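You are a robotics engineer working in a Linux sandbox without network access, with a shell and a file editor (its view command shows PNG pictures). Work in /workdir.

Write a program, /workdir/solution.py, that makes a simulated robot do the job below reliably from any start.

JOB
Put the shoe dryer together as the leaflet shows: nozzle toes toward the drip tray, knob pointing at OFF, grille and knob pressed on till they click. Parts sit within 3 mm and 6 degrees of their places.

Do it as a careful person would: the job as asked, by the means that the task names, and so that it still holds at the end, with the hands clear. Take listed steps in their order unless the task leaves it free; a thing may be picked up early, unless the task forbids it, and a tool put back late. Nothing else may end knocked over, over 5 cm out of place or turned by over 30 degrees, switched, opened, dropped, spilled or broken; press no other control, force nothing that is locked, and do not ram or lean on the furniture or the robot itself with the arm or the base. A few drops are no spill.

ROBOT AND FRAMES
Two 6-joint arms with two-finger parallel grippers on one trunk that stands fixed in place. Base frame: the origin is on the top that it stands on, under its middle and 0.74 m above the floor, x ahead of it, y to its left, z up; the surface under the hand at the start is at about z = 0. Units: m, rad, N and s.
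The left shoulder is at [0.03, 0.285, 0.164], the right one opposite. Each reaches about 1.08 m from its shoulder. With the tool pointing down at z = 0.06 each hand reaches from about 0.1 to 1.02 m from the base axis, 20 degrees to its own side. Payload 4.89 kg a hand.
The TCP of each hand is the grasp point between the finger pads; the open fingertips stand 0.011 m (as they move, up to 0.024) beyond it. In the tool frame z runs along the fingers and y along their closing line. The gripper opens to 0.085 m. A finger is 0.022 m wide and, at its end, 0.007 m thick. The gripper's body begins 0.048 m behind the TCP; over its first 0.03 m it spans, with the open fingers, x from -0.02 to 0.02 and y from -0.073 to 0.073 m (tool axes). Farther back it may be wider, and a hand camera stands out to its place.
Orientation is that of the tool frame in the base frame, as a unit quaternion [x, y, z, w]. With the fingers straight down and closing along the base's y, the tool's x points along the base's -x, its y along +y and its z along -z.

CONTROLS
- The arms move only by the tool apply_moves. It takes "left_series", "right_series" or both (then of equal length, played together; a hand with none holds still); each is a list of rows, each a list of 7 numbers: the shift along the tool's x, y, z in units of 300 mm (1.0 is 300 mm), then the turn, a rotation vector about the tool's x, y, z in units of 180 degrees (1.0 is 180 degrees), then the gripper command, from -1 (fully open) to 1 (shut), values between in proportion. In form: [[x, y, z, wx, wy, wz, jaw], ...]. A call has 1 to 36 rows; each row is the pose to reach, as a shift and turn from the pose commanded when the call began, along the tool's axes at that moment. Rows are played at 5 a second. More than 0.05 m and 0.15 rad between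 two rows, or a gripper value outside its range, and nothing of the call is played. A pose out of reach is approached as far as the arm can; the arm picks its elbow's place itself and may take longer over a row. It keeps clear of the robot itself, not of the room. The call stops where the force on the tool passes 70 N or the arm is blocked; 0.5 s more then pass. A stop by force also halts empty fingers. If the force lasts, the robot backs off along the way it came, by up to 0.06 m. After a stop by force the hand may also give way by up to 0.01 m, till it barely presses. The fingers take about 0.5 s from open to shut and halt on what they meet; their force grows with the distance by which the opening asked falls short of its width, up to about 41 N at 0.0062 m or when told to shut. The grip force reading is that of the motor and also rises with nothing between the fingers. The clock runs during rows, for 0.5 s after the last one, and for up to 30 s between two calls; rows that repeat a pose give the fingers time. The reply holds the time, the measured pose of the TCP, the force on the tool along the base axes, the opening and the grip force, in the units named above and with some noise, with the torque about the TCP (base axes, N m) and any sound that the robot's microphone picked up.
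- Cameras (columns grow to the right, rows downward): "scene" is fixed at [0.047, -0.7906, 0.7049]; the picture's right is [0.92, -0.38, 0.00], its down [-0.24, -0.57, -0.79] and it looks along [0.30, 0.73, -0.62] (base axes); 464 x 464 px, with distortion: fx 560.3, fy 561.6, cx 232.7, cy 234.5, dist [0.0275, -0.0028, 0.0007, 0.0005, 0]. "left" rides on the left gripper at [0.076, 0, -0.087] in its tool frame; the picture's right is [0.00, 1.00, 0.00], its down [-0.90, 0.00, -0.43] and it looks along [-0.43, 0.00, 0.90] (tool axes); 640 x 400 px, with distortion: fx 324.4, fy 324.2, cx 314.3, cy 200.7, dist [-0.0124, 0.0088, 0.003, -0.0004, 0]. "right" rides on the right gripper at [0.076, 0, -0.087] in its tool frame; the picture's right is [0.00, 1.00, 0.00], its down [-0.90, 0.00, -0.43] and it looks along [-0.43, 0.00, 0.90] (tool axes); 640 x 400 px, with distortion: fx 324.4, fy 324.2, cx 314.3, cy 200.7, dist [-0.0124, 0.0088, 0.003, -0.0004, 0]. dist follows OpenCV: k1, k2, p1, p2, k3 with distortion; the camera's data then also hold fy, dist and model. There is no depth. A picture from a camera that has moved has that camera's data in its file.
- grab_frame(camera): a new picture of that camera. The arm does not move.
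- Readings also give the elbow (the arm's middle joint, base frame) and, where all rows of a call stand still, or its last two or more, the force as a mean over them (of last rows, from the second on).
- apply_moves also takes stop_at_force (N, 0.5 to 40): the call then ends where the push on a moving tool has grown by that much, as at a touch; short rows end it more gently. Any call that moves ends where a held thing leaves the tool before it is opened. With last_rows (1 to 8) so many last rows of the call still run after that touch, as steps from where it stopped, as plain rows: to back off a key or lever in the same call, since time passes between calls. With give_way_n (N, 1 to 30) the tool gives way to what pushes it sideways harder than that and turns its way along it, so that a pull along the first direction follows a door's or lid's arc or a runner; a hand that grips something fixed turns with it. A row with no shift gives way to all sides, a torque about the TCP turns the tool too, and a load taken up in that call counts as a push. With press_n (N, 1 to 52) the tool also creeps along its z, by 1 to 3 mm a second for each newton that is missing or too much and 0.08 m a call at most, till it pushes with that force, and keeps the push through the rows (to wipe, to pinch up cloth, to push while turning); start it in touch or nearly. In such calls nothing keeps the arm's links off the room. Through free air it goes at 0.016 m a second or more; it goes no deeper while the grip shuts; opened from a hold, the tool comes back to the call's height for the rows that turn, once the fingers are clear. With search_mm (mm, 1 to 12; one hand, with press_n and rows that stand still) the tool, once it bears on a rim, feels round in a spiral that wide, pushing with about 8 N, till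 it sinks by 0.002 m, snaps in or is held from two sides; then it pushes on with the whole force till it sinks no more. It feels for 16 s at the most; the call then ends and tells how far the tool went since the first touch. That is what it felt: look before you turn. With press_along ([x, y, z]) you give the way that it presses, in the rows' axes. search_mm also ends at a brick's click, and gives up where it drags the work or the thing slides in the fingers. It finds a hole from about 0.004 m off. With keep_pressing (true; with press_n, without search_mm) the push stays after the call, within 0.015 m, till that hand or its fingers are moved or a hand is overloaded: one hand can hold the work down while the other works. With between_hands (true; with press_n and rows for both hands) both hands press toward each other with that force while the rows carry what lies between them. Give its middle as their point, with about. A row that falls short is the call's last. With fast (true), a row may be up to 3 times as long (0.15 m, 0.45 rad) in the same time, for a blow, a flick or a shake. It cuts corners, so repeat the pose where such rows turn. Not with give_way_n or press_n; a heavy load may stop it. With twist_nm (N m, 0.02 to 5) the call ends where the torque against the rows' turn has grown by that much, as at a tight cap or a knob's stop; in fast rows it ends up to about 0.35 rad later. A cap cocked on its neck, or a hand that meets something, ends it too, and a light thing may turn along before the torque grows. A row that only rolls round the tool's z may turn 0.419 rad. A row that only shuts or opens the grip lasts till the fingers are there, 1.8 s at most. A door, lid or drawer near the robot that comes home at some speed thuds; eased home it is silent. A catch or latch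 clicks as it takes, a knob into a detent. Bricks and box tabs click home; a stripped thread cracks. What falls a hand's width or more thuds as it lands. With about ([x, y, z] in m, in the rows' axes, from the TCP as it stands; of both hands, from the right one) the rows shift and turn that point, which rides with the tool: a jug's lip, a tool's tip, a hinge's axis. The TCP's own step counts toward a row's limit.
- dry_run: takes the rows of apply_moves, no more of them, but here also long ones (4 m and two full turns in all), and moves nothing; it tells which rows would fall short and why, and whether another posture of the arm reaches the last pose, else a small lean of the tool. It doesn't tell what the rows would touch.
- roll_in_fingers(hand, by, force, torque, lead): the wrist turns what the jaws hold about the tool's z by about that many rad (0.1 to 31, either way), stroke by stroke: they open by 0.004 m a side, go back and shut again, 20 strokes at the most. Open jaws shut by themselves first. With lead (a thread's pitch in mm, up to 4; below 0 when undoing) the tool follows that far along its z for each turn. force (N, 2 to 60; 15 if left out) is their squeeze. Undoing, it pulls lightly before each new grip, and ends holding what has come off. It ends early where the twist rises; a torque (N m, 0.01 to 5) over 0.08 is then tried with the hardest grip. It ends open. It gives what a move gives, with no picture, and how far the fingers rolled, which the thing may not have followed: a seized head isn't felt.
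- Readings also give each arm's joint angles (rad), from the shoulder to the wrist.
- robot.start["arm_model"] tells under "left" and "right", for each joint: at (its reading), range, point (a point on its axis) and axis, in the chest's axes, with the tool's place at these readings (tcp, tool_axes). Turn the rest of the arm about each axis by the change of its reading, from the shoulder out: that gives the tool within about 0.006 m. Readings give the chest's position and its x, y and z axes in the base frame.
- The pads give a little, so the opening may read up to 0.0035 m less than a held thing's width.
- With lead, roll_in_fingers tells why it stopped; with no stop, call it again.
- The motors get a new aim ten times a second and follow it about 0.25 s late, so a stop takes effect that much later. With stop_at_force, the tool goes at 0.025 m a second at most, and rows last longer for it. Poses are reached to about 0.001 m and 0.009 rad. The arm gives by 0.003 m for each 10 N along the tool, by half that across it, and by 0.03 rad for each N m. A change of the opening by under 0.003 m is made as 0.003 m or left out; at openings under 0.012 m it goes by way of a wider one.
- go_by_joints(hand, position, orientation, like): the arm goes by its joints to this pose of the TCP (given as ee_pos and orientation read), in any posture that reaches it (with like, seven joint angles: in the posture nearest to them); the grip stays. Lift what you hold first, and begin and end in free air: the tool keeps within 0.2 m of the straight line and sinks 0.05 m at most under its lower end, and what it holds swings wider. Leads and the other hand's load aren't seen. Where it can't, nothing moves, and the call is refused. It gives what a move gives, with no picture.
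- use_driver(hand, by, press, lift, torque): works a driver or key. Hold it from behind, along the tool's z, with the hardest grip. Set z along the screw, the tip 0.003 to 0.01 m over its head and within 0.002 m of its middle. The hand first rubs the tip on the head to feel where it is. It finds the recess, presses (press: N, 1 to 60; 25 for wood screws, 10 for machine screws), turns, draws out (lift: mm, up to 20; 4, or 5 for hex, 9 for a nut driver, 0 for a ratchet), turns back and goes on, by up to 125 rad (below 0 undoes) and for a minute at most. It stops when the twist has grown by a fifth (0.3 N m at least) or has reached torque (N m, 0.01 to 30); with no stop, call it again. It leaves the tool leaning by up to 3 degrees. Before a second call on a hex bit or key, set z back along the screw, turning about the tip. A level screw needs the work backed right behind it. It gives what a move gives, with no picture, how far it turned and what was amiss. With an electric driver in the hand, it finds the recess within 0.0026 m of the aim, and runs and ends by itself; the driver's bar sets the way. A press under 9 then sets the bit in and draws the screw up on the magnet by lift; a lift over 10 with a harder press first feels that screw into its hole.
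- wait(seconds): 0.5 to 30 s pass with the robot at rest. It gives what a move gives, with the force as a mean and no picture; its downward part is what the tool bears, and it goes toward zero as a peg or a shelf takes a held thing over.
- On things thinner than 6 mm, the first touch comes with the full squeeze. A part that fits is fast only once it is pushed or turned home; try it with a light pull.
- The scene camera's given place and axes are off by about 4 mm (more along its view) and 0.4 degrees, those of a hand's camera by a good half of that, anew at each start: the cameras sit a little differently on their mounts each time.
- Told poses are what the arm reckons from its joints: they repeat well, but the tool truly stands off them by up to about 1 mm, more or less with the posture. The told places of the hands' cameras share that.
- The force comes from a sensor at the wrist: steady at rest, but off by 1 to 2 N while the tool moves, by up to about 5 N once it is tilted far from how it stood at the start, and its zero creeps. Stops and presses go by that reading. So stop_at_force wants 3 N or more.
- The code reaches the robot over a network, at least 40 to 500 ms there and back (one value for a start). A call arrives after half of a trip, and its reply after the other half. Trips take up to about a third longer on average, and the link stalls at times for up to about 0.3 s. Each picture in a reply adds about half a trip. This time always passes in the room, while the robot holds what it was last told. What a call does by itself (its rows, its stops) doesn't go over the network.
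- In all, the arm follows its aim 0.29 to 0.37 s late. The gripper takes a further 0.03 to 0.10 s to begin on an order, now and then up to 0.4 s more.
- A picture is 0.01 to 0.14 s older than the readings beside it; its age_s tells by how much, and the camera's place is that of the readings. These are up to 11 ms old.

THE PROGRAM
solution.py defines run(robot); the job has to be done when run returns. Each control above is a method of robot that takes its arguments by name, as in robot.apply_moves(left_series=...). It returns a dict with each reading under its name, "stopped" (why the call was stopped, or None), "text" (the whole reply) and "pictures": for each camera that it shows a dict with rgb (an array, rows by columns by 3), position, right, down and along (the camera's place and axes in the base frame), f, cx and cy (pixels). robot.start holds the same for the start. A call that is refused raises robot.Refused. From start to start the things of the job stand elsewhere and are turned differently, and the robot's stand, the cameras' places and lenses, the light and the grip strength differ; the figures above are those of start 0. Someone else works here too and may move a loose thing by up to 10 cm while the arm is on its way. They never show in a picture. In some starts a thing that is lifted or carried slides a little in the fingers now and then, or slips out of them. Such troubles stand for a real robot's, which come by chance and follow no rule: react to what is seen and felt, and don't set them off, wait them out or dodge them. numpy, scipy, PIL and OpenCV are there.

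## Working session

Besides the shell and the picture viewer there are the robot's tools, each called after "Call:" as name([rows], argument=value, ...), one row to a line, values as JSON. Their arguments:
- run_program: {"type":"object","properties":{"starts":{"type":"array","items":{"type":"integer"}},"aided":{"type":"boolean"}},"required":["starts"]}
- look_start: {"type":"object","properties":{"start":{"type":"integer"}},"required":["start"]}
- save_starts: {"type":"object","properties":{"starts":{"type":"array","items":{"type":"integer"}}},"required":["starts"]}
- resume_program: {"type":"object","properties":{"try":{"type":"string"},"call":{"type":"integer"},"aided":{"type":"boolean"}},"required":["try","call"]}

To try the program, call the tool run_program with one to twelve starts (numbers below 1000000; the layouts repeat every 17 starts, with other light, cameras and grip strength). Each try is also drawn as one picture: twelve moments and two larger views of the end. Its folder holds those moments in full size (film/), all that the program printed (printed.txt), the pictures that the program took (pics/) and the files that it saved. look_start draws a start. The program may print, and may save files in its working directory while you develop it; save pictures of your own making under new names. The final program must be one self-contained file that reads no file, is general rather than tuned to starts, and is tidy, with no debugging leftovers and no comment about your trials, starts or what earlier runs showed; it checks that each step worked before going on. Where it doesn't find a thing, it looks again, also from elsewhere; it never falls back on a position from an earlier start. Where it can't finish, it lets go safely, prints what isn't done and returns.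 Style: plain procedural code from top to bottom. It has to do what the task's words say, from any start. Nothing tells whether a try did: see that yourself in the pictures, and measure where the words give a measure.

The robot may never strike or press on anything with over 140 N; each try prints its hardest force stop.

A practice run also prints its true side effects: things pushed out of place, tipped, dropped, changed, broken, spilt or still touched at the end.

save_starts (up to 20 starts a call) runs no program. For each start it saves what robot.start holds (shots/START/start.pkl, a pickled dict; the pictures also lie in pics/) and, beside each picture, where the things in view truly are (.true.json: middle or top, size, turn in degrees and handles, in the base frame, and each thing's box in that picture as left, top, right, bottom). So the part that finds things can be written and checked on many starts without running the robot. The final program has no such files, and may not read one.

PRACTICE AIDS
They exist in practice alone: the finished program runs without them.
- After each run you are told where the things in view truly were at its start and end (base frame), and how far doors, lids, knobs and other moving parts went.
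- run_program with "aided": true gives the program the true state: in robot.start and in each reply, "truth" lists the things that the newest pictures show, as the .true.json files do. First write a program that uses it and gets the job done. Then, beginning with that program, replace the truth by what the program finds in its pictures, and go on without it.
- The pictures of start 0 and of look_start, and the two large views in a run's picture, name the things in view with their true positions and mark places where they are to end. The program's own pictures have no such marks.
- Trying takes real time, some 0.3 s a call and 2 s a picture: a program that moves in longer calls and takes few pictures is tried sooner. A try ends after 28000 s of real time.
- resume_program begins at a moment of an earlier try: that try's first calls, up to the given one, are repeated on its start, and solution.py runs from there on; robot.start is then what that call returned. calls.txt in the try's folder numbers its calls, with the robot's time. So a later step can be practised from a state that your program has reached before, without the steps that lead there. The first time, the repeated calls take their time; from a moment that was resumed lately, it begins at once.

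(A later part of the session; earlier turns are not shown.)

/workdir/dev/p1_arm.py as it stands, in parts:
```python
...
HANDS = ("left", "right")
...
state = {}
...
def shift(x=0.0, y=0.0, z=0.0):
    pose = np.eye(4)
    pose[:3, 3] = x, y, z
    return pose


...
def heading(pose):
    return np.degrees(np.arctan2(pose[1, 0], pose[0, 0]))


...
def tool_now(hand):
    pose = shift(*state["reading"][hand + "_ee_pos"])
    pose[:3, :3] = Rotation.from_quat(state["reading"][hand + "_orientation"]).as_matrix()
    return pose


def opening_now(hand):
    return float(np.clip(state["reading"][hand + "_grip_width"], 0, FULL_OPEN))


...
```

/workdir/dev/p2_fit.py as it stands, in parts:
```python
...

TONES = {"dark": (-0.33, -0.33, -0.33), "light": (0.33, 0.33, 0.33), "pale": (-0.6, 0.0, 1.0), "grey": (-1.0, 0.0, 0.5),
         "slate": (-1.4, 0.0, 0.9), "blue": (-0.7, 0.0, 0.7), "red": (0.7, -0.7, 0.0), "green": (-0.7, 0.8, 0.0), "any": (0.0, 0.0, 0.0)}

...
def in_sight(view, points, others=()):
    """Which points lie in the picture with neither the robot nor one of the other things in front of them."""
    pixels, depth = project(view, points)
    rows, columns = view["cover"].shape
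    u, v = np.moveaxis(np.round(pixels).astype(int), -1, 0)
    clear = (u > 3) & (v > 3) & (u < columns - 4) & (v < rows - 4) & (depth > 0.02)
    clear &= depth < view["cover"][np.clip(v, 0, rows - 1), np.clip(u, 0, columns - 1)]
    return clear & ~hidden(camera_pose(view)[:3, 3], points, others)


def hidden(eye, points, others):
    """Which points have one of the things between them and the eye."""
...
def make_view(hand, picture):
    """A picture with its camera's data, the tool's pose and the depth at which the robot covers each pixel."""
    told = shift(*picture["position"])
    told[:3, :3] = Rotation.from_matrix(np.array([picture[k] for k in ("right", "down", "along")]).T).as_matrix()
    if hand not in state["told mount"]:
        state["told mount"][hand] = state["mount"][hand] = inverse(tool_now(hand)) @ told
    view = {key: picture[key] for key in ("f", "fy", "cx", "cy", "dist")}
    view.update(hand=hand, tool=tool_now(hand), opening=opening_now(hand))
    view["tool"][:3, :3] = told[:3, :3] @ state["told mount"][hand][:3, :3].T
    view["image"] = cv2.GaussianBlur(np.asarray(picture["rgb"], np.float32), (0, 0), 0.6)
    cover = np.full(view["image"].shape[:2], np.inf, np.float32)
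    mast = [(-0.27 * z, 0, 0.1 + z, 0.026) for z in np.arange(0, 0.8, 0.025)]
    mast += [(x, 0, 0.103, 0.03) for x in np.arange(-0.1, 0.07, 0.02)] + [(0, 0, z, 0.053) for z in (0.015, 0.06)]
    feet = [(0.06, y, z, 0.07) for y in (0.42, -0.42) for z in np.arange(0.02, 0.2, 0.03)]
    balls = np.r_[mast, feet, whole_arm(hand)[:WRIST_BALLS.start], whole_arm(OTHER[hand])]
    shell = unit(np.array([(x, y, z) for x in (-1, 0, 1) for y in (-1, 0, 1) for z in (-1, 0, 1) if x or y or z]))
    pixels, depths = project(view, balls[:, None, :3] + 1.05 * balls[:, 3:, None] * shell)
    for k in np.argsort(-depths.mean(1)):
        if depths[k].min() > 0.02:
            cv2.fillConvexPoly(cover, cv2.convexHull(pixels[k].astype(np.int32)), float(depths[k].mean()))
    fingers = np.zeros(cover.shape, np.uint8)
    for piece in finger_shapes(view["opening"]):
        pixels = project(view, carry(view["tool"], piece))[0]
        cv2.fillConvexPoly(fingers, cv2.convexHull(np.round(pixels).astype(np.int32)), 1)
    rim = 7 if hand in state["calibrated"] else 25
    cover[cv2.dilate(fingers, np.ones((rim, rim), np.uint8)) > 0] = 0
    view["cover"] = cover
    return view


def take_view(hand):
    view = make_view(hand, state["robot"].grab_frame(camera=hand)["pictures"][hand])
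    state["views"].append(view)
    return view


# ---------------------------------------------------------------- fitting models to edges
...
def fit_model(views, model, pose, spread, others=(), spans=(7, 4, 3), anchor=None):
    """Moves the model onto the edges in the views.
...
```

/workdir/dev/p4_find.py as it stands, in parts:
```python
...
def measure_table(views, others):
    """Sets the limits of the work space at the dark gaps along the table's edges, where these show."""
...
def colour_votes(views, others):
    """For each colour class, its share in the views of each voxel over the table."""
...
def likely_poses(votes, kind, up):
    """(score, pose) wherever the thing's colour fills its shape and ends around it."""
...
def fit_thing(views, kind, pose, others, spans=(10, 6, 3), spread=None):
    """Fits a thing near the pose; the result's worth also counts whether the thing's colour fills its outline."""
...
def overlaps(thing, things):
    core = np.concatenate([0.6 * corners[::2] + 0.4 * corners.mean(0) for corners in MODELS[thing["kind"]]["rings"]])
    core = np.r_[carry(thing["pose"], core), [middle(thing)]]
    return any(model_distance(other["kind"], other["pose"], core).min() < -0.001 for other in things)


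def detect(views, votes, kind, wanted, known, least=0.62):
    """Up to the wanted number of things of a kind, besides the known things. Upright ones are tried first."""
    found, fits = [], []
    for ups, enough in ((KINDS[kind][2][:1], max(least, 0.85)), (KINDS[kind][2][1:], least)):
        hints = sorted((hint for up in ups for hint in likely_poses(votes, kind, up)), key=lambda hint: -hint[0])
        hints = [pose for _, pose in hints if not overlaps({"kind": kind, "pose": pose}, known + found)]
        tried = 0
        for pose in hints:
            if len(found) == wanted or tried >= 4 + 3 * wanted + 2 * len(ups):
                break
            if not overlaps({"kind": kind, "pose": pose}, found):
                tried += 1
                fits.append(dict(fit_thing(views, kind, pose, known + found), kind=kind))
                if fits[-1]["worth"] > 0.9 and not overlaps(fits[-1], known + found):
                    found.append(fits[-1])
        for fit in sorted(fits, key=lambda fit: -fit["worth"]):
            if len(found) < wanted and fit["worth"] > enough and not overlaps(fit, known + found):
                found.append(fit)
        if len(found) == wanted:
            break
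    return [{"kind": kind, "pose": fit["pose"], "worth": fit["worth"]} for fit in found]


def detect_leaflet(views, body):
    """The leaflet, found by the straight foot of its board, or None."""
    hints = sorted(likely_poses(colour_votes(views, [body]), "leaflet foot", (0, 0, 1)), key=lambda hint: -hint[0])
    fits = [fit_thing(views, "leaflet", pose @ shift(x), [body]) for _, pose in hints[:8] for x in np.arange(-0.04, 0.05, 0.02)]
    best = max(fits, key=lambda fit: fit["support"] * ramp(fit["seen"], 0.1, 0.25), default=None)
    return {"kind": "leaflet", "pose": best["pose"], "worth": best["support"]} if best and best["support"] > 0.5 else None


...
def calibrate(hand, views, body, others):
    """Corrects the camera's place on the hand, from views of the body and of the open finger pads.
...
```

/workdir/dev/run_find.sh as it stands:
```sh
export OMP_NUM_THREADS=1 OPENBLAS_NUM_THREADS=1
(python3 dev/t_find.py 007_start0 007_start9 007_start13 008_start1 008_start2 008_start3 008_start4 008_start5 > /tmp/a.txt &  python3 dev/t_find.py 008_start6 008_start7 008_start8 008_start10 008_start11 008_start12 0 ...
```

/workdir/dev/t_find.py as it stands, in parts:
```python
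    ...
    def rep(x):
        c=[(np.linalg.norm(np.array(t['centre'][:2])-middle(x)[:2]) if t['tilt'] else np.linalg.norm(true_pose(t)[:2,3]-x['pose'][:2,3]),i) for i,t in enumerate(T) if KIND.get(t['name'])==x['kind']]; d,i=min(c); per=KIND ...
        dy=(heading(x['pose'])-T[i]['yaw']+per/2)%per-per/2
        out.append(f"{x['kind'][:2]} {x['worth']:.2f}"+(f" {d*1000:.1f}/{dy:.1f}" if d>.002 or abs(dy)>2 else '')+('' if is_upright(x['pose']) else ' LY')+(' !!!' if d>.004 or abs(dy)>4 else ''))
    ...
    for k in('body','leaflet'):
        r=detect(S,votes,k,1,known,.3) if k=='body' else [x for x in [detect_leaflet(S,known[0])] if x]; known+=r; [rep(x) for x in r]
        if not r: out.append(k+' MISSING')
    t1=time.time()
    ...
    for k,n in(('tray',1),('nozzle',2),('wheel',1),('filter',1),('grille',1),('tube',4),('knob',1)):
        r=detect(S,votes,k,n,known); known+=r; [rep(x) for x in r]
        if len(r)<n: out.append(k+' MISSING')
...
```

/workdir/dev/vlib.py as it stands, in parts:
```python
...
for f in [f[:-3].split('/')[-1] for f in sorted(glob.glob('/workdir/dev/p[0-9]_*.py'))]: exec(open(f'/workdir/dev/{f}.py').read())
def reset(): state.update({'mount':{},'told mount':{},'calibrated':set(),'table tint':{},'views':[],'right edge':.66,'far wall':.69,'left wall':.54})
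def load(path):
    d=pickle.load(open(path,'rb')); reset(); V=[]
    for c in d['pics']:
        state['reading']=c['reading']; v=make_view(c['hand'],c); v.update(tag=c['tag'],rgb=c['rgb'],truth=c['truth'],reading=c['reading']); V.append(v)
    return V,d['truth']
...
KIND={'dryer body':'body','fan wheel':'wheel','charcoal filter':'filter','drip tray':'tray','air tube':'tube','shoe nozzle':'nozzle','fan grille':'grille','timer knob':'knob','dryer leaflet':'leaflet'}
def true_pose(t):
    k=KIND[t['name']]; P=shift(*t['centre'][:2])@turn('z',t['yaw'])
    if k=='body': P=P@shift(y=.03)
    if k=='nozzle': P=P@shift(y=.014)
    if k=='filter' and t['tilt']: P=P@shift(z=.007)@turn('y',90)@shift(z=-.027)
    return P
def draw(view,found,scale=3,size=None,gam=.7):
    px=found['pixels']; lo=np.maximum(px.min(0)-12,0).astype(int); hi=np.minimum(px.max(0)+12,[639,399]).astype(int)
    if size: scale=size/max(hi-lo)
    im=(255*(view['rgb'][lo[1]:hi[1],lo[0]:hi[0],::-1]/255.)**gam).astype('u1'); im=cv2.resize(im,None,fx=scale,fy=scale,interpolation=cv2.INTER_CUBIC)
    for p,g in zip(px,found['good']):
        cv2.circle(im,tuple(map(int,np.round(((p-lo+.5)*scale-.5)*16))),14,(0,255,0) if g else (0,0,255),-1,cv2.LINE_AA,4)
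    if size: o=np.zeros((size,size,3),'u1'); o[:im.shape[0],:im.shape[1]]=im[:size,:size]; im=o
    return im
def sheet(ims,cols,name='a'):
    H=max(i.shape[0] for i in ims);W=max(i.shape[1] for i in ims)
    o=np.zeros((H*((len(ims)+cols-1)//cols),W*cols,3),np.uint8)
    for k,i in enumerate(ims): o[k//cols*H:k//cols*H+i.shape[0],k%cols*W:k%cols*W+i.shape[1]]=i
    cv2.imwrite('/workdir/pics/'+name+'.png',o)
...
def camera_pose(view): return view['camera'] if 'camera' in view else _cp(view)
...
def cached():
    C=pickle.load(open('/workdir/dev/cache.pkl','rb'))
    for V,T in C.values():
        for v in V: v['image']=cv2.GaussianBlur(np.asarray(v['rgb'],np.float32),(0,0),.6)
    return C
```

View /workdir/pics/a.png

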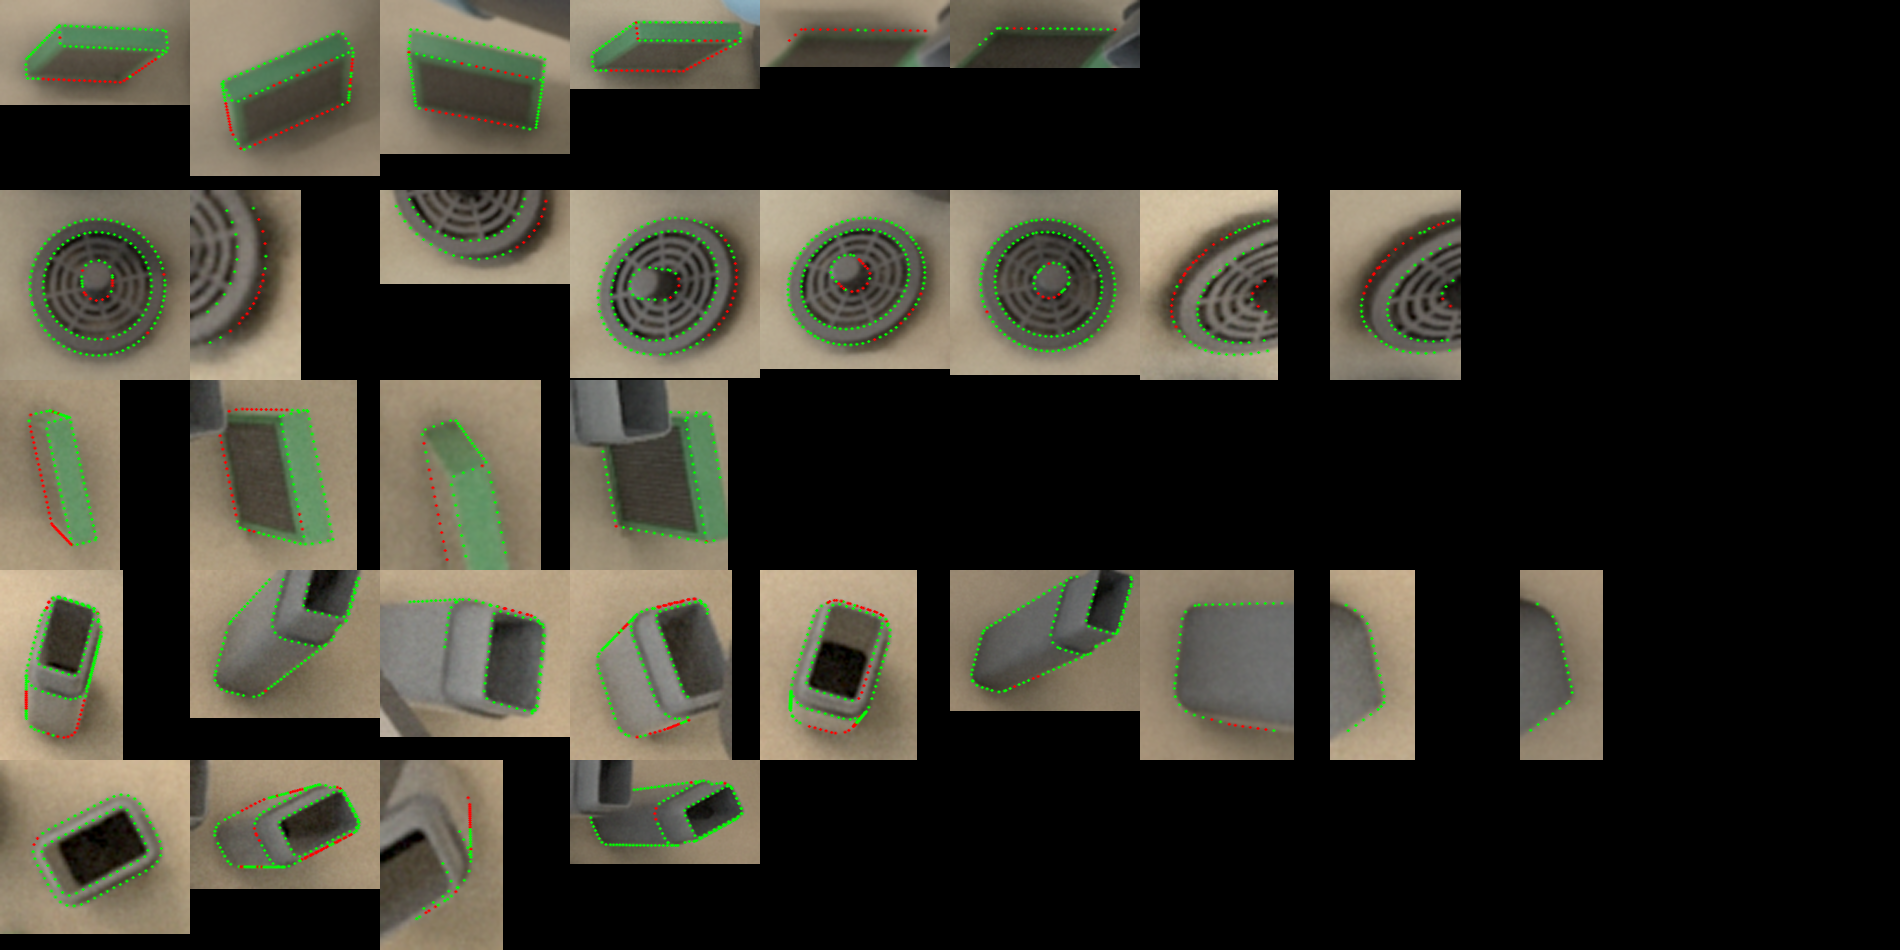

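```bash
cd /workdir; python3 - <<'E'
s=open('dev/p2_fit.py').read()
s=s.replace('"green": (-0.7, 0.8, 0.0)','"green": (-1.0, 0.85, 0.0)').replace(' "grey": (-1.0, 0.0, 0.5),','')
s=s.replace("return clear & ~hidden(camera_pose(view)[:3, 3], points, others)","""clear[clear] = ~hidden(camera_pose(view)[:3, 3], points[clear], [*others, *view["load"]])
    return clear""")
s=s.replace('''view.update(hand=hand, tool=tool_now(hand), opening=opening_now(hand))''','''view.update(hand=hand, tool=tool_now(hand), opening=opening_now(hand), load=[])''')
s=s.replace('''    view = make_view(hand, state["robot"].grab_frame(camera=hand)["pictures"][hand])
    state["views"].append(view)
    return view''','''    view = make_view(hand, state["robot"].grab_frame(camera=hand)["pictures"][hand])
    held = state["held"].get(hand)
    if held:
        view["load"] = [{"kind": held["kind"], "pose": view["tool"] @ held["in hand"]}]
    return view''')
open('dev/p2_fit.py','w').write(s)
s=open('dev/p4_find.py').read()
a=s.index('def detect(views'); b=s.index('def detect_leaflet')
s=s[:a]+'''def best_fit(views, kind, pose, others):
    """The best of several fits that start at and around the pose."""
    best = fit_thing(views, kind, pose, others)
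    if 0.3 < best["worth"] < 0.85:
        tries = [fit_thing(views, kind, shift(x, y) @ best["pose"], others, (6, 4, 3))
                 for x, y in ((0.006, 0), (-0.006, 0), (0, 0.006), (0, -0.006))]
        best = max([best] + tries, key=lambda fit: fit["worth"])
    return {"kind": kind, "pose": best["pose"], "worth": best["worth"]}


def detect(views, votes, kind, wanted, known, least):
    """Up to the wanted number of things of a kind, besides the known things. Upright ones are tried first."""
    found, fits = [], []
    for ups, enough in ((KINDS[kind][2][:1], max(least, 0.8)), (KINDS[kind][2][1:], least)):
        hints = sorted((hint for up in ups for hint in likely_poses(votes, kind, up)), key=lambda hint: -hint[0])
        tried = 0
        for _, pose in hints:
            if len(found) == wanted or tried >= 3 + 3 * wanted + 2 * len(ups):
                break
            if not overlaps({"kind": kind, "pose": pose}, known + found):
                tried += 1
                fits.append(best_fit(views, kind, pose, known + found))
                if fits[-1]["worth"] > 0.88 and not overlaps(fits[-1], known + found):
                    found.append(fits[-1])
        for fit in sorted(fits, key=lambda fit: -fit["worth"]):
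            if len(found) < wanted and fit["worth"] > enough and not overlaps(fit, known + found):
                found.append(fit)
        if len(found) == wanted:
            break
    return found


'''+s[b:]
s=s.replace('best["support"] > 0.5 else','best["support"] > 0.4 else')
open('dev/p4_find.py','w').write(s)
s=open('dev/t_find.py').read()
s=s.replace("r=detect(S,votes,k,n,known);","r=detect(S,votes,k,n+1,known,.3);").replace("known+=r; [rep(x) for x in r]\n        if len(r)<n","known+=r[:n]; [rep(x) for x in r[:n]]; out+=[f'(extra {x[\"worth\"]:.2f})' for x in r[n:]]\n        if len(r)<n")
open('dev/t_find.py','w').write(s)
E
sed -i "s/'calibrated':set(),/'calibrated':set(),'held':{},/; s/for v in V: v\['image'\]=cv2.GaussianBlur(np.asarray(v\['rgb'\],np.float32),(0,0),.6)/for v in V: v['image']=cv2.GaussianBlur(np.asarray(v['rgb'],np.float32),(0,0),.6); v['load']=[]/" dev/vlib.py
bash dev/run_find.sh | sed 's/.*cal [0-9.]* | \[[^]]*\]//'
```

```text
 | tr 0.94 | no 0.93 | no 0.98 | wh 0.98 | fi 0.85 | gr 0.81 | (extra 0.42) | tu 0.86 | tu 0.84 | tu 0.82 | tu 0.77 | (extra 0.73) | kn 0.96 | (extra 0.78) [ 5.4  0.9  1.  18.1]
 | tr 0.95 | no 0.95 | no 0.93 | wh 0.97 | fi 0.86 | (extra 0.39) | gr 0.90 | (extra 0.33) | tu 0.88 | tu 0.89 | tu 0.99 | tu 0.82 | (extra 0.74) | kn 0.97 | (extra 0.56) [ 5.5  0.7  1.  15. ]
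 | tr 0.92 | no 0.97 | no 0.99 | wh 0.97 | fi 0.70 | (extra 0.36) | gr 0.92 | tu 0.94 | tu 0.90 | tu 0.93 | tu 0.82 | (extra 0.64) | kn 0.97 | (extra 0.56) [ 5.3  0.7  1.  15.2]
 | tr 0.94 | no 0.98 | no 0.92 | wh 0.98 | fi 0.80 | (extra 0.40) | gr 0.91 | (extra 0.33) | tu 0.91 | tu 0.94 | tu 0.95 | tu 0.86 | (extra 0.74) | kn 0.98 | (extra 0.53) [ 5.1  0.8  1.  15.2]
 | tr 0.94 | no 0.96 | no 0.93 | wh 0.95 | fi 0.88 | (extra 0.46) | gr 0.88 | tu 0.96 | tu 0.86 | tu 0.84 | tu 0.78 | (extra 0.65) | kn 0.93 | (extra 0.61) [ 4.9  0.8  1.1 13.5]
 | tr 0.96 | no 0.99 | no 0.93 | wh 0.95 | fi 0.82 | (extra 0.32) | gr 0.87 | (extra 0.35) | tu 0.91 | tu 0.87 | tu 0.86 | tu 0.83 | (extra 0.68) | kn 0.96 | (extra 0.50) [ 5.3  0.8  1.1 17.1]
 | tr 0.95 | no 0.88 | no 0.91 | wh 0.95 | fi 0.78 | gr 0.86 | (extra 0.44) | tu 0.93 | tu 0.89 | tu 0.85 | tu 0.84 | (extra 0.71) | kn 1.00 | (extra 0.57) [ 5.7  0.8  1.1 15.4]
 | tr 0.95 | no 0.95 | no 0.97 | wh 0.95 | fi 0.73 | (extra 0.65) | gr 0.89 | (extra 0.45) | tu 0.89 | tu 0.87 | tu 0.86 | tu 0.85 | (extra 0.66) | kn 0.98 | (extra 0.49) [ 5.4  0.8  1.1 17. ]
 | tr 0.91 | no 0.93 | no 0.98 | wh 0.96 | fi 0.78 | gr 0.82 | tu 0.92 | tu 0.88 | tu 0.82 | tu 0.80 | (extra 0.72) | kn 0.95 | (extra 0.59) [ 5.6  0.9  1.  16.2]
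 | tr 0.90 | no 0.99 | no 0.94 | wh 0.92 | fi 0.72 | gr 0.85 | (extra 0.37) | tu 0.85 | tu 0.84 | tu 0.77 | tu 0.75 482.6/-86.6 LY !!! | (extra 0.70) | kn 0.97 0.6/3.0 | (extra 0.44) [ 5.2  0.8  1.4 16.4]
 | tr 0.92 2.5/0.6 | no 0.88 | no 0.86 | wh 0.96 | fi 0.70 | gr 0.88 | tu 0.93 | tu 0.90 | tu 0.86 | tu 0.80 1.1/2.3 | (extra 0.54) | kn 0.95 | (extra 0.52) [ 5.5  0.8  1.  16.5]
 | tr 0.97 | no 0.95 | no 0.97 | wh 0.98 | fi 0.86 | gr 0.80 | (extra 0.33) | tu 0.95 | tu 0.88 | tu 0.86 | tu 0.80 | (extra 0.71) | kn 0.98 | (extra 0.58) [ 5.3  0.9  1.1 18.1]
 | tr 0.85 | no 0.93 | no 0.90 | wh 0.97 | filter MISSING | gr 0.80 | tu 0.89 | tu 0.83 | tu 0.83 | tu 0.80 | (extra 0.53) | kn 0.96 | (extra 0.52) [ 5.5  0.8  1.1 17.1]
 | tr 0.96 | no 0.93 | no 0.94 | wh 0.94 | fi 0.90 0.8/10.9 LY !!! | gr 0.90 | (extra 0.41) | tu 0.93 | tu 0.95 | tu 0.97 | tu 0.84 | (extra 0.72) | kn 0.98 | (extra 0.57) [ 5.4  0.8  1.1 15.3]
 | tr 0.98 | no 0.95 | no 0.97 | wh 0.91 | fi 0.74 | gr 0.95 | (extra 0.37) | tu 0.93 | tu 0.96 | tu 0.99 | tu 0.88 | (extra 0.70) | kn 0.97 0.9/-3.8 | (extra 0.65) [ 5.8  0.6  1.  13.8]
```

```bash
cd /workdir; cat > dev/t2.py <<'E'
exec(open('/workdir/dev/vlib.py').read())
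ims=[]
for f in ['007_start0','008_start7','008_start11','008_start5']:
    V,T=load(f'runs/{f}/data.pkl'); S=[v for v in V if v['tag'] in('s','body')]; B=true_pose([t for t in T if t['name']=='dryer body'][0])
    for h in HANDS: calibrate(h,[v for v in S if v['hand']==h],B,[])
    A=[{'kind':KIND[t['name']],'pose':true_pose(t)} for t in T if t['name'] in KIND]; measure_table(S,A[:0])
    votes=colour_votes(S,[a for a in A if a['kind'] in('body','leaflet')])
    if f=='008_start11':
        H=sorted(likely_poses(votes,'filter',(0,0,1)),key=lambda h:-h[0])[:4]
        for s,p in H:
            r=fit_thing(S,'filter',p,[a for a in A if a['kind']!='filter']); print('filter hint',s,p[:2,3],heading(p),r['support'],r['seen'],r['worth'])
    for kind in('tube','knob','filter'):
      for x in detect(S,votes,kind,1,A,.45):
        r=fit_thing(S,kind,x['pose'],A,(3,)); print(f,kind,x['pose'][:3,3].round(3),x['pose'][2,:3].round(1),round(x['worth'],2),round(r['seen'],2))
        r=fit_model(S,MODELS[kind],x['pose'],STANDING,A,(3,))
        L=[draw(v,e,size=150) for v,e in zip(S,r['each']) if e][:6]; ims+=L+[L[0]*0]*(6-len(L))
sheet(ims,12)
E
python3 dev/t2.py
```

```text
007_start0 tube [ 0.123 -0.403  0.093] [ 0.1  0.  -1. ] 0.71 0.66
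007_start0 knob [ 0.101 -0.474  0.   ] [0. 0. 1.] 0.75 0.47
008_start7 tube [ 0.119 -0.406  0.091] [ 0.  0. -1.] 0.75 0.61
008_start7 knob [0.108 0.378 0.014] [ 1.  -0.  -0.1] 0.55 0.98
filter hint 0.4424237 [0.045 0.25 ] 29.999999999999996 0.29714285714285715 1.0 0.29714285714285715
filter hint 0.3216859 [0.055 0.285] 59.99999999999999 0.10059171597633136 1.0 0.04970547010207317
filter hint 0.26923358 [0.44 0.35] 150.0 0.2785714285714286 0.44761904761904764 0.0
filter hint 0.24776983 [0.385 0.25 ] 165.0 0.2875816993464052 0.5196078431372549 0.0
008_start11 tube [ 0.113 -0.37   0.028] [-0.   1.  -0.1] 0.53 0.65
008_start5 tube [ 0.047 -0.357 -0.   ] [-0. -0.  1.] 0.56 0.41
008_start5 knob [0.097 0.368 0.014] [ 1. -0. -0.] 0.45 0.96
```

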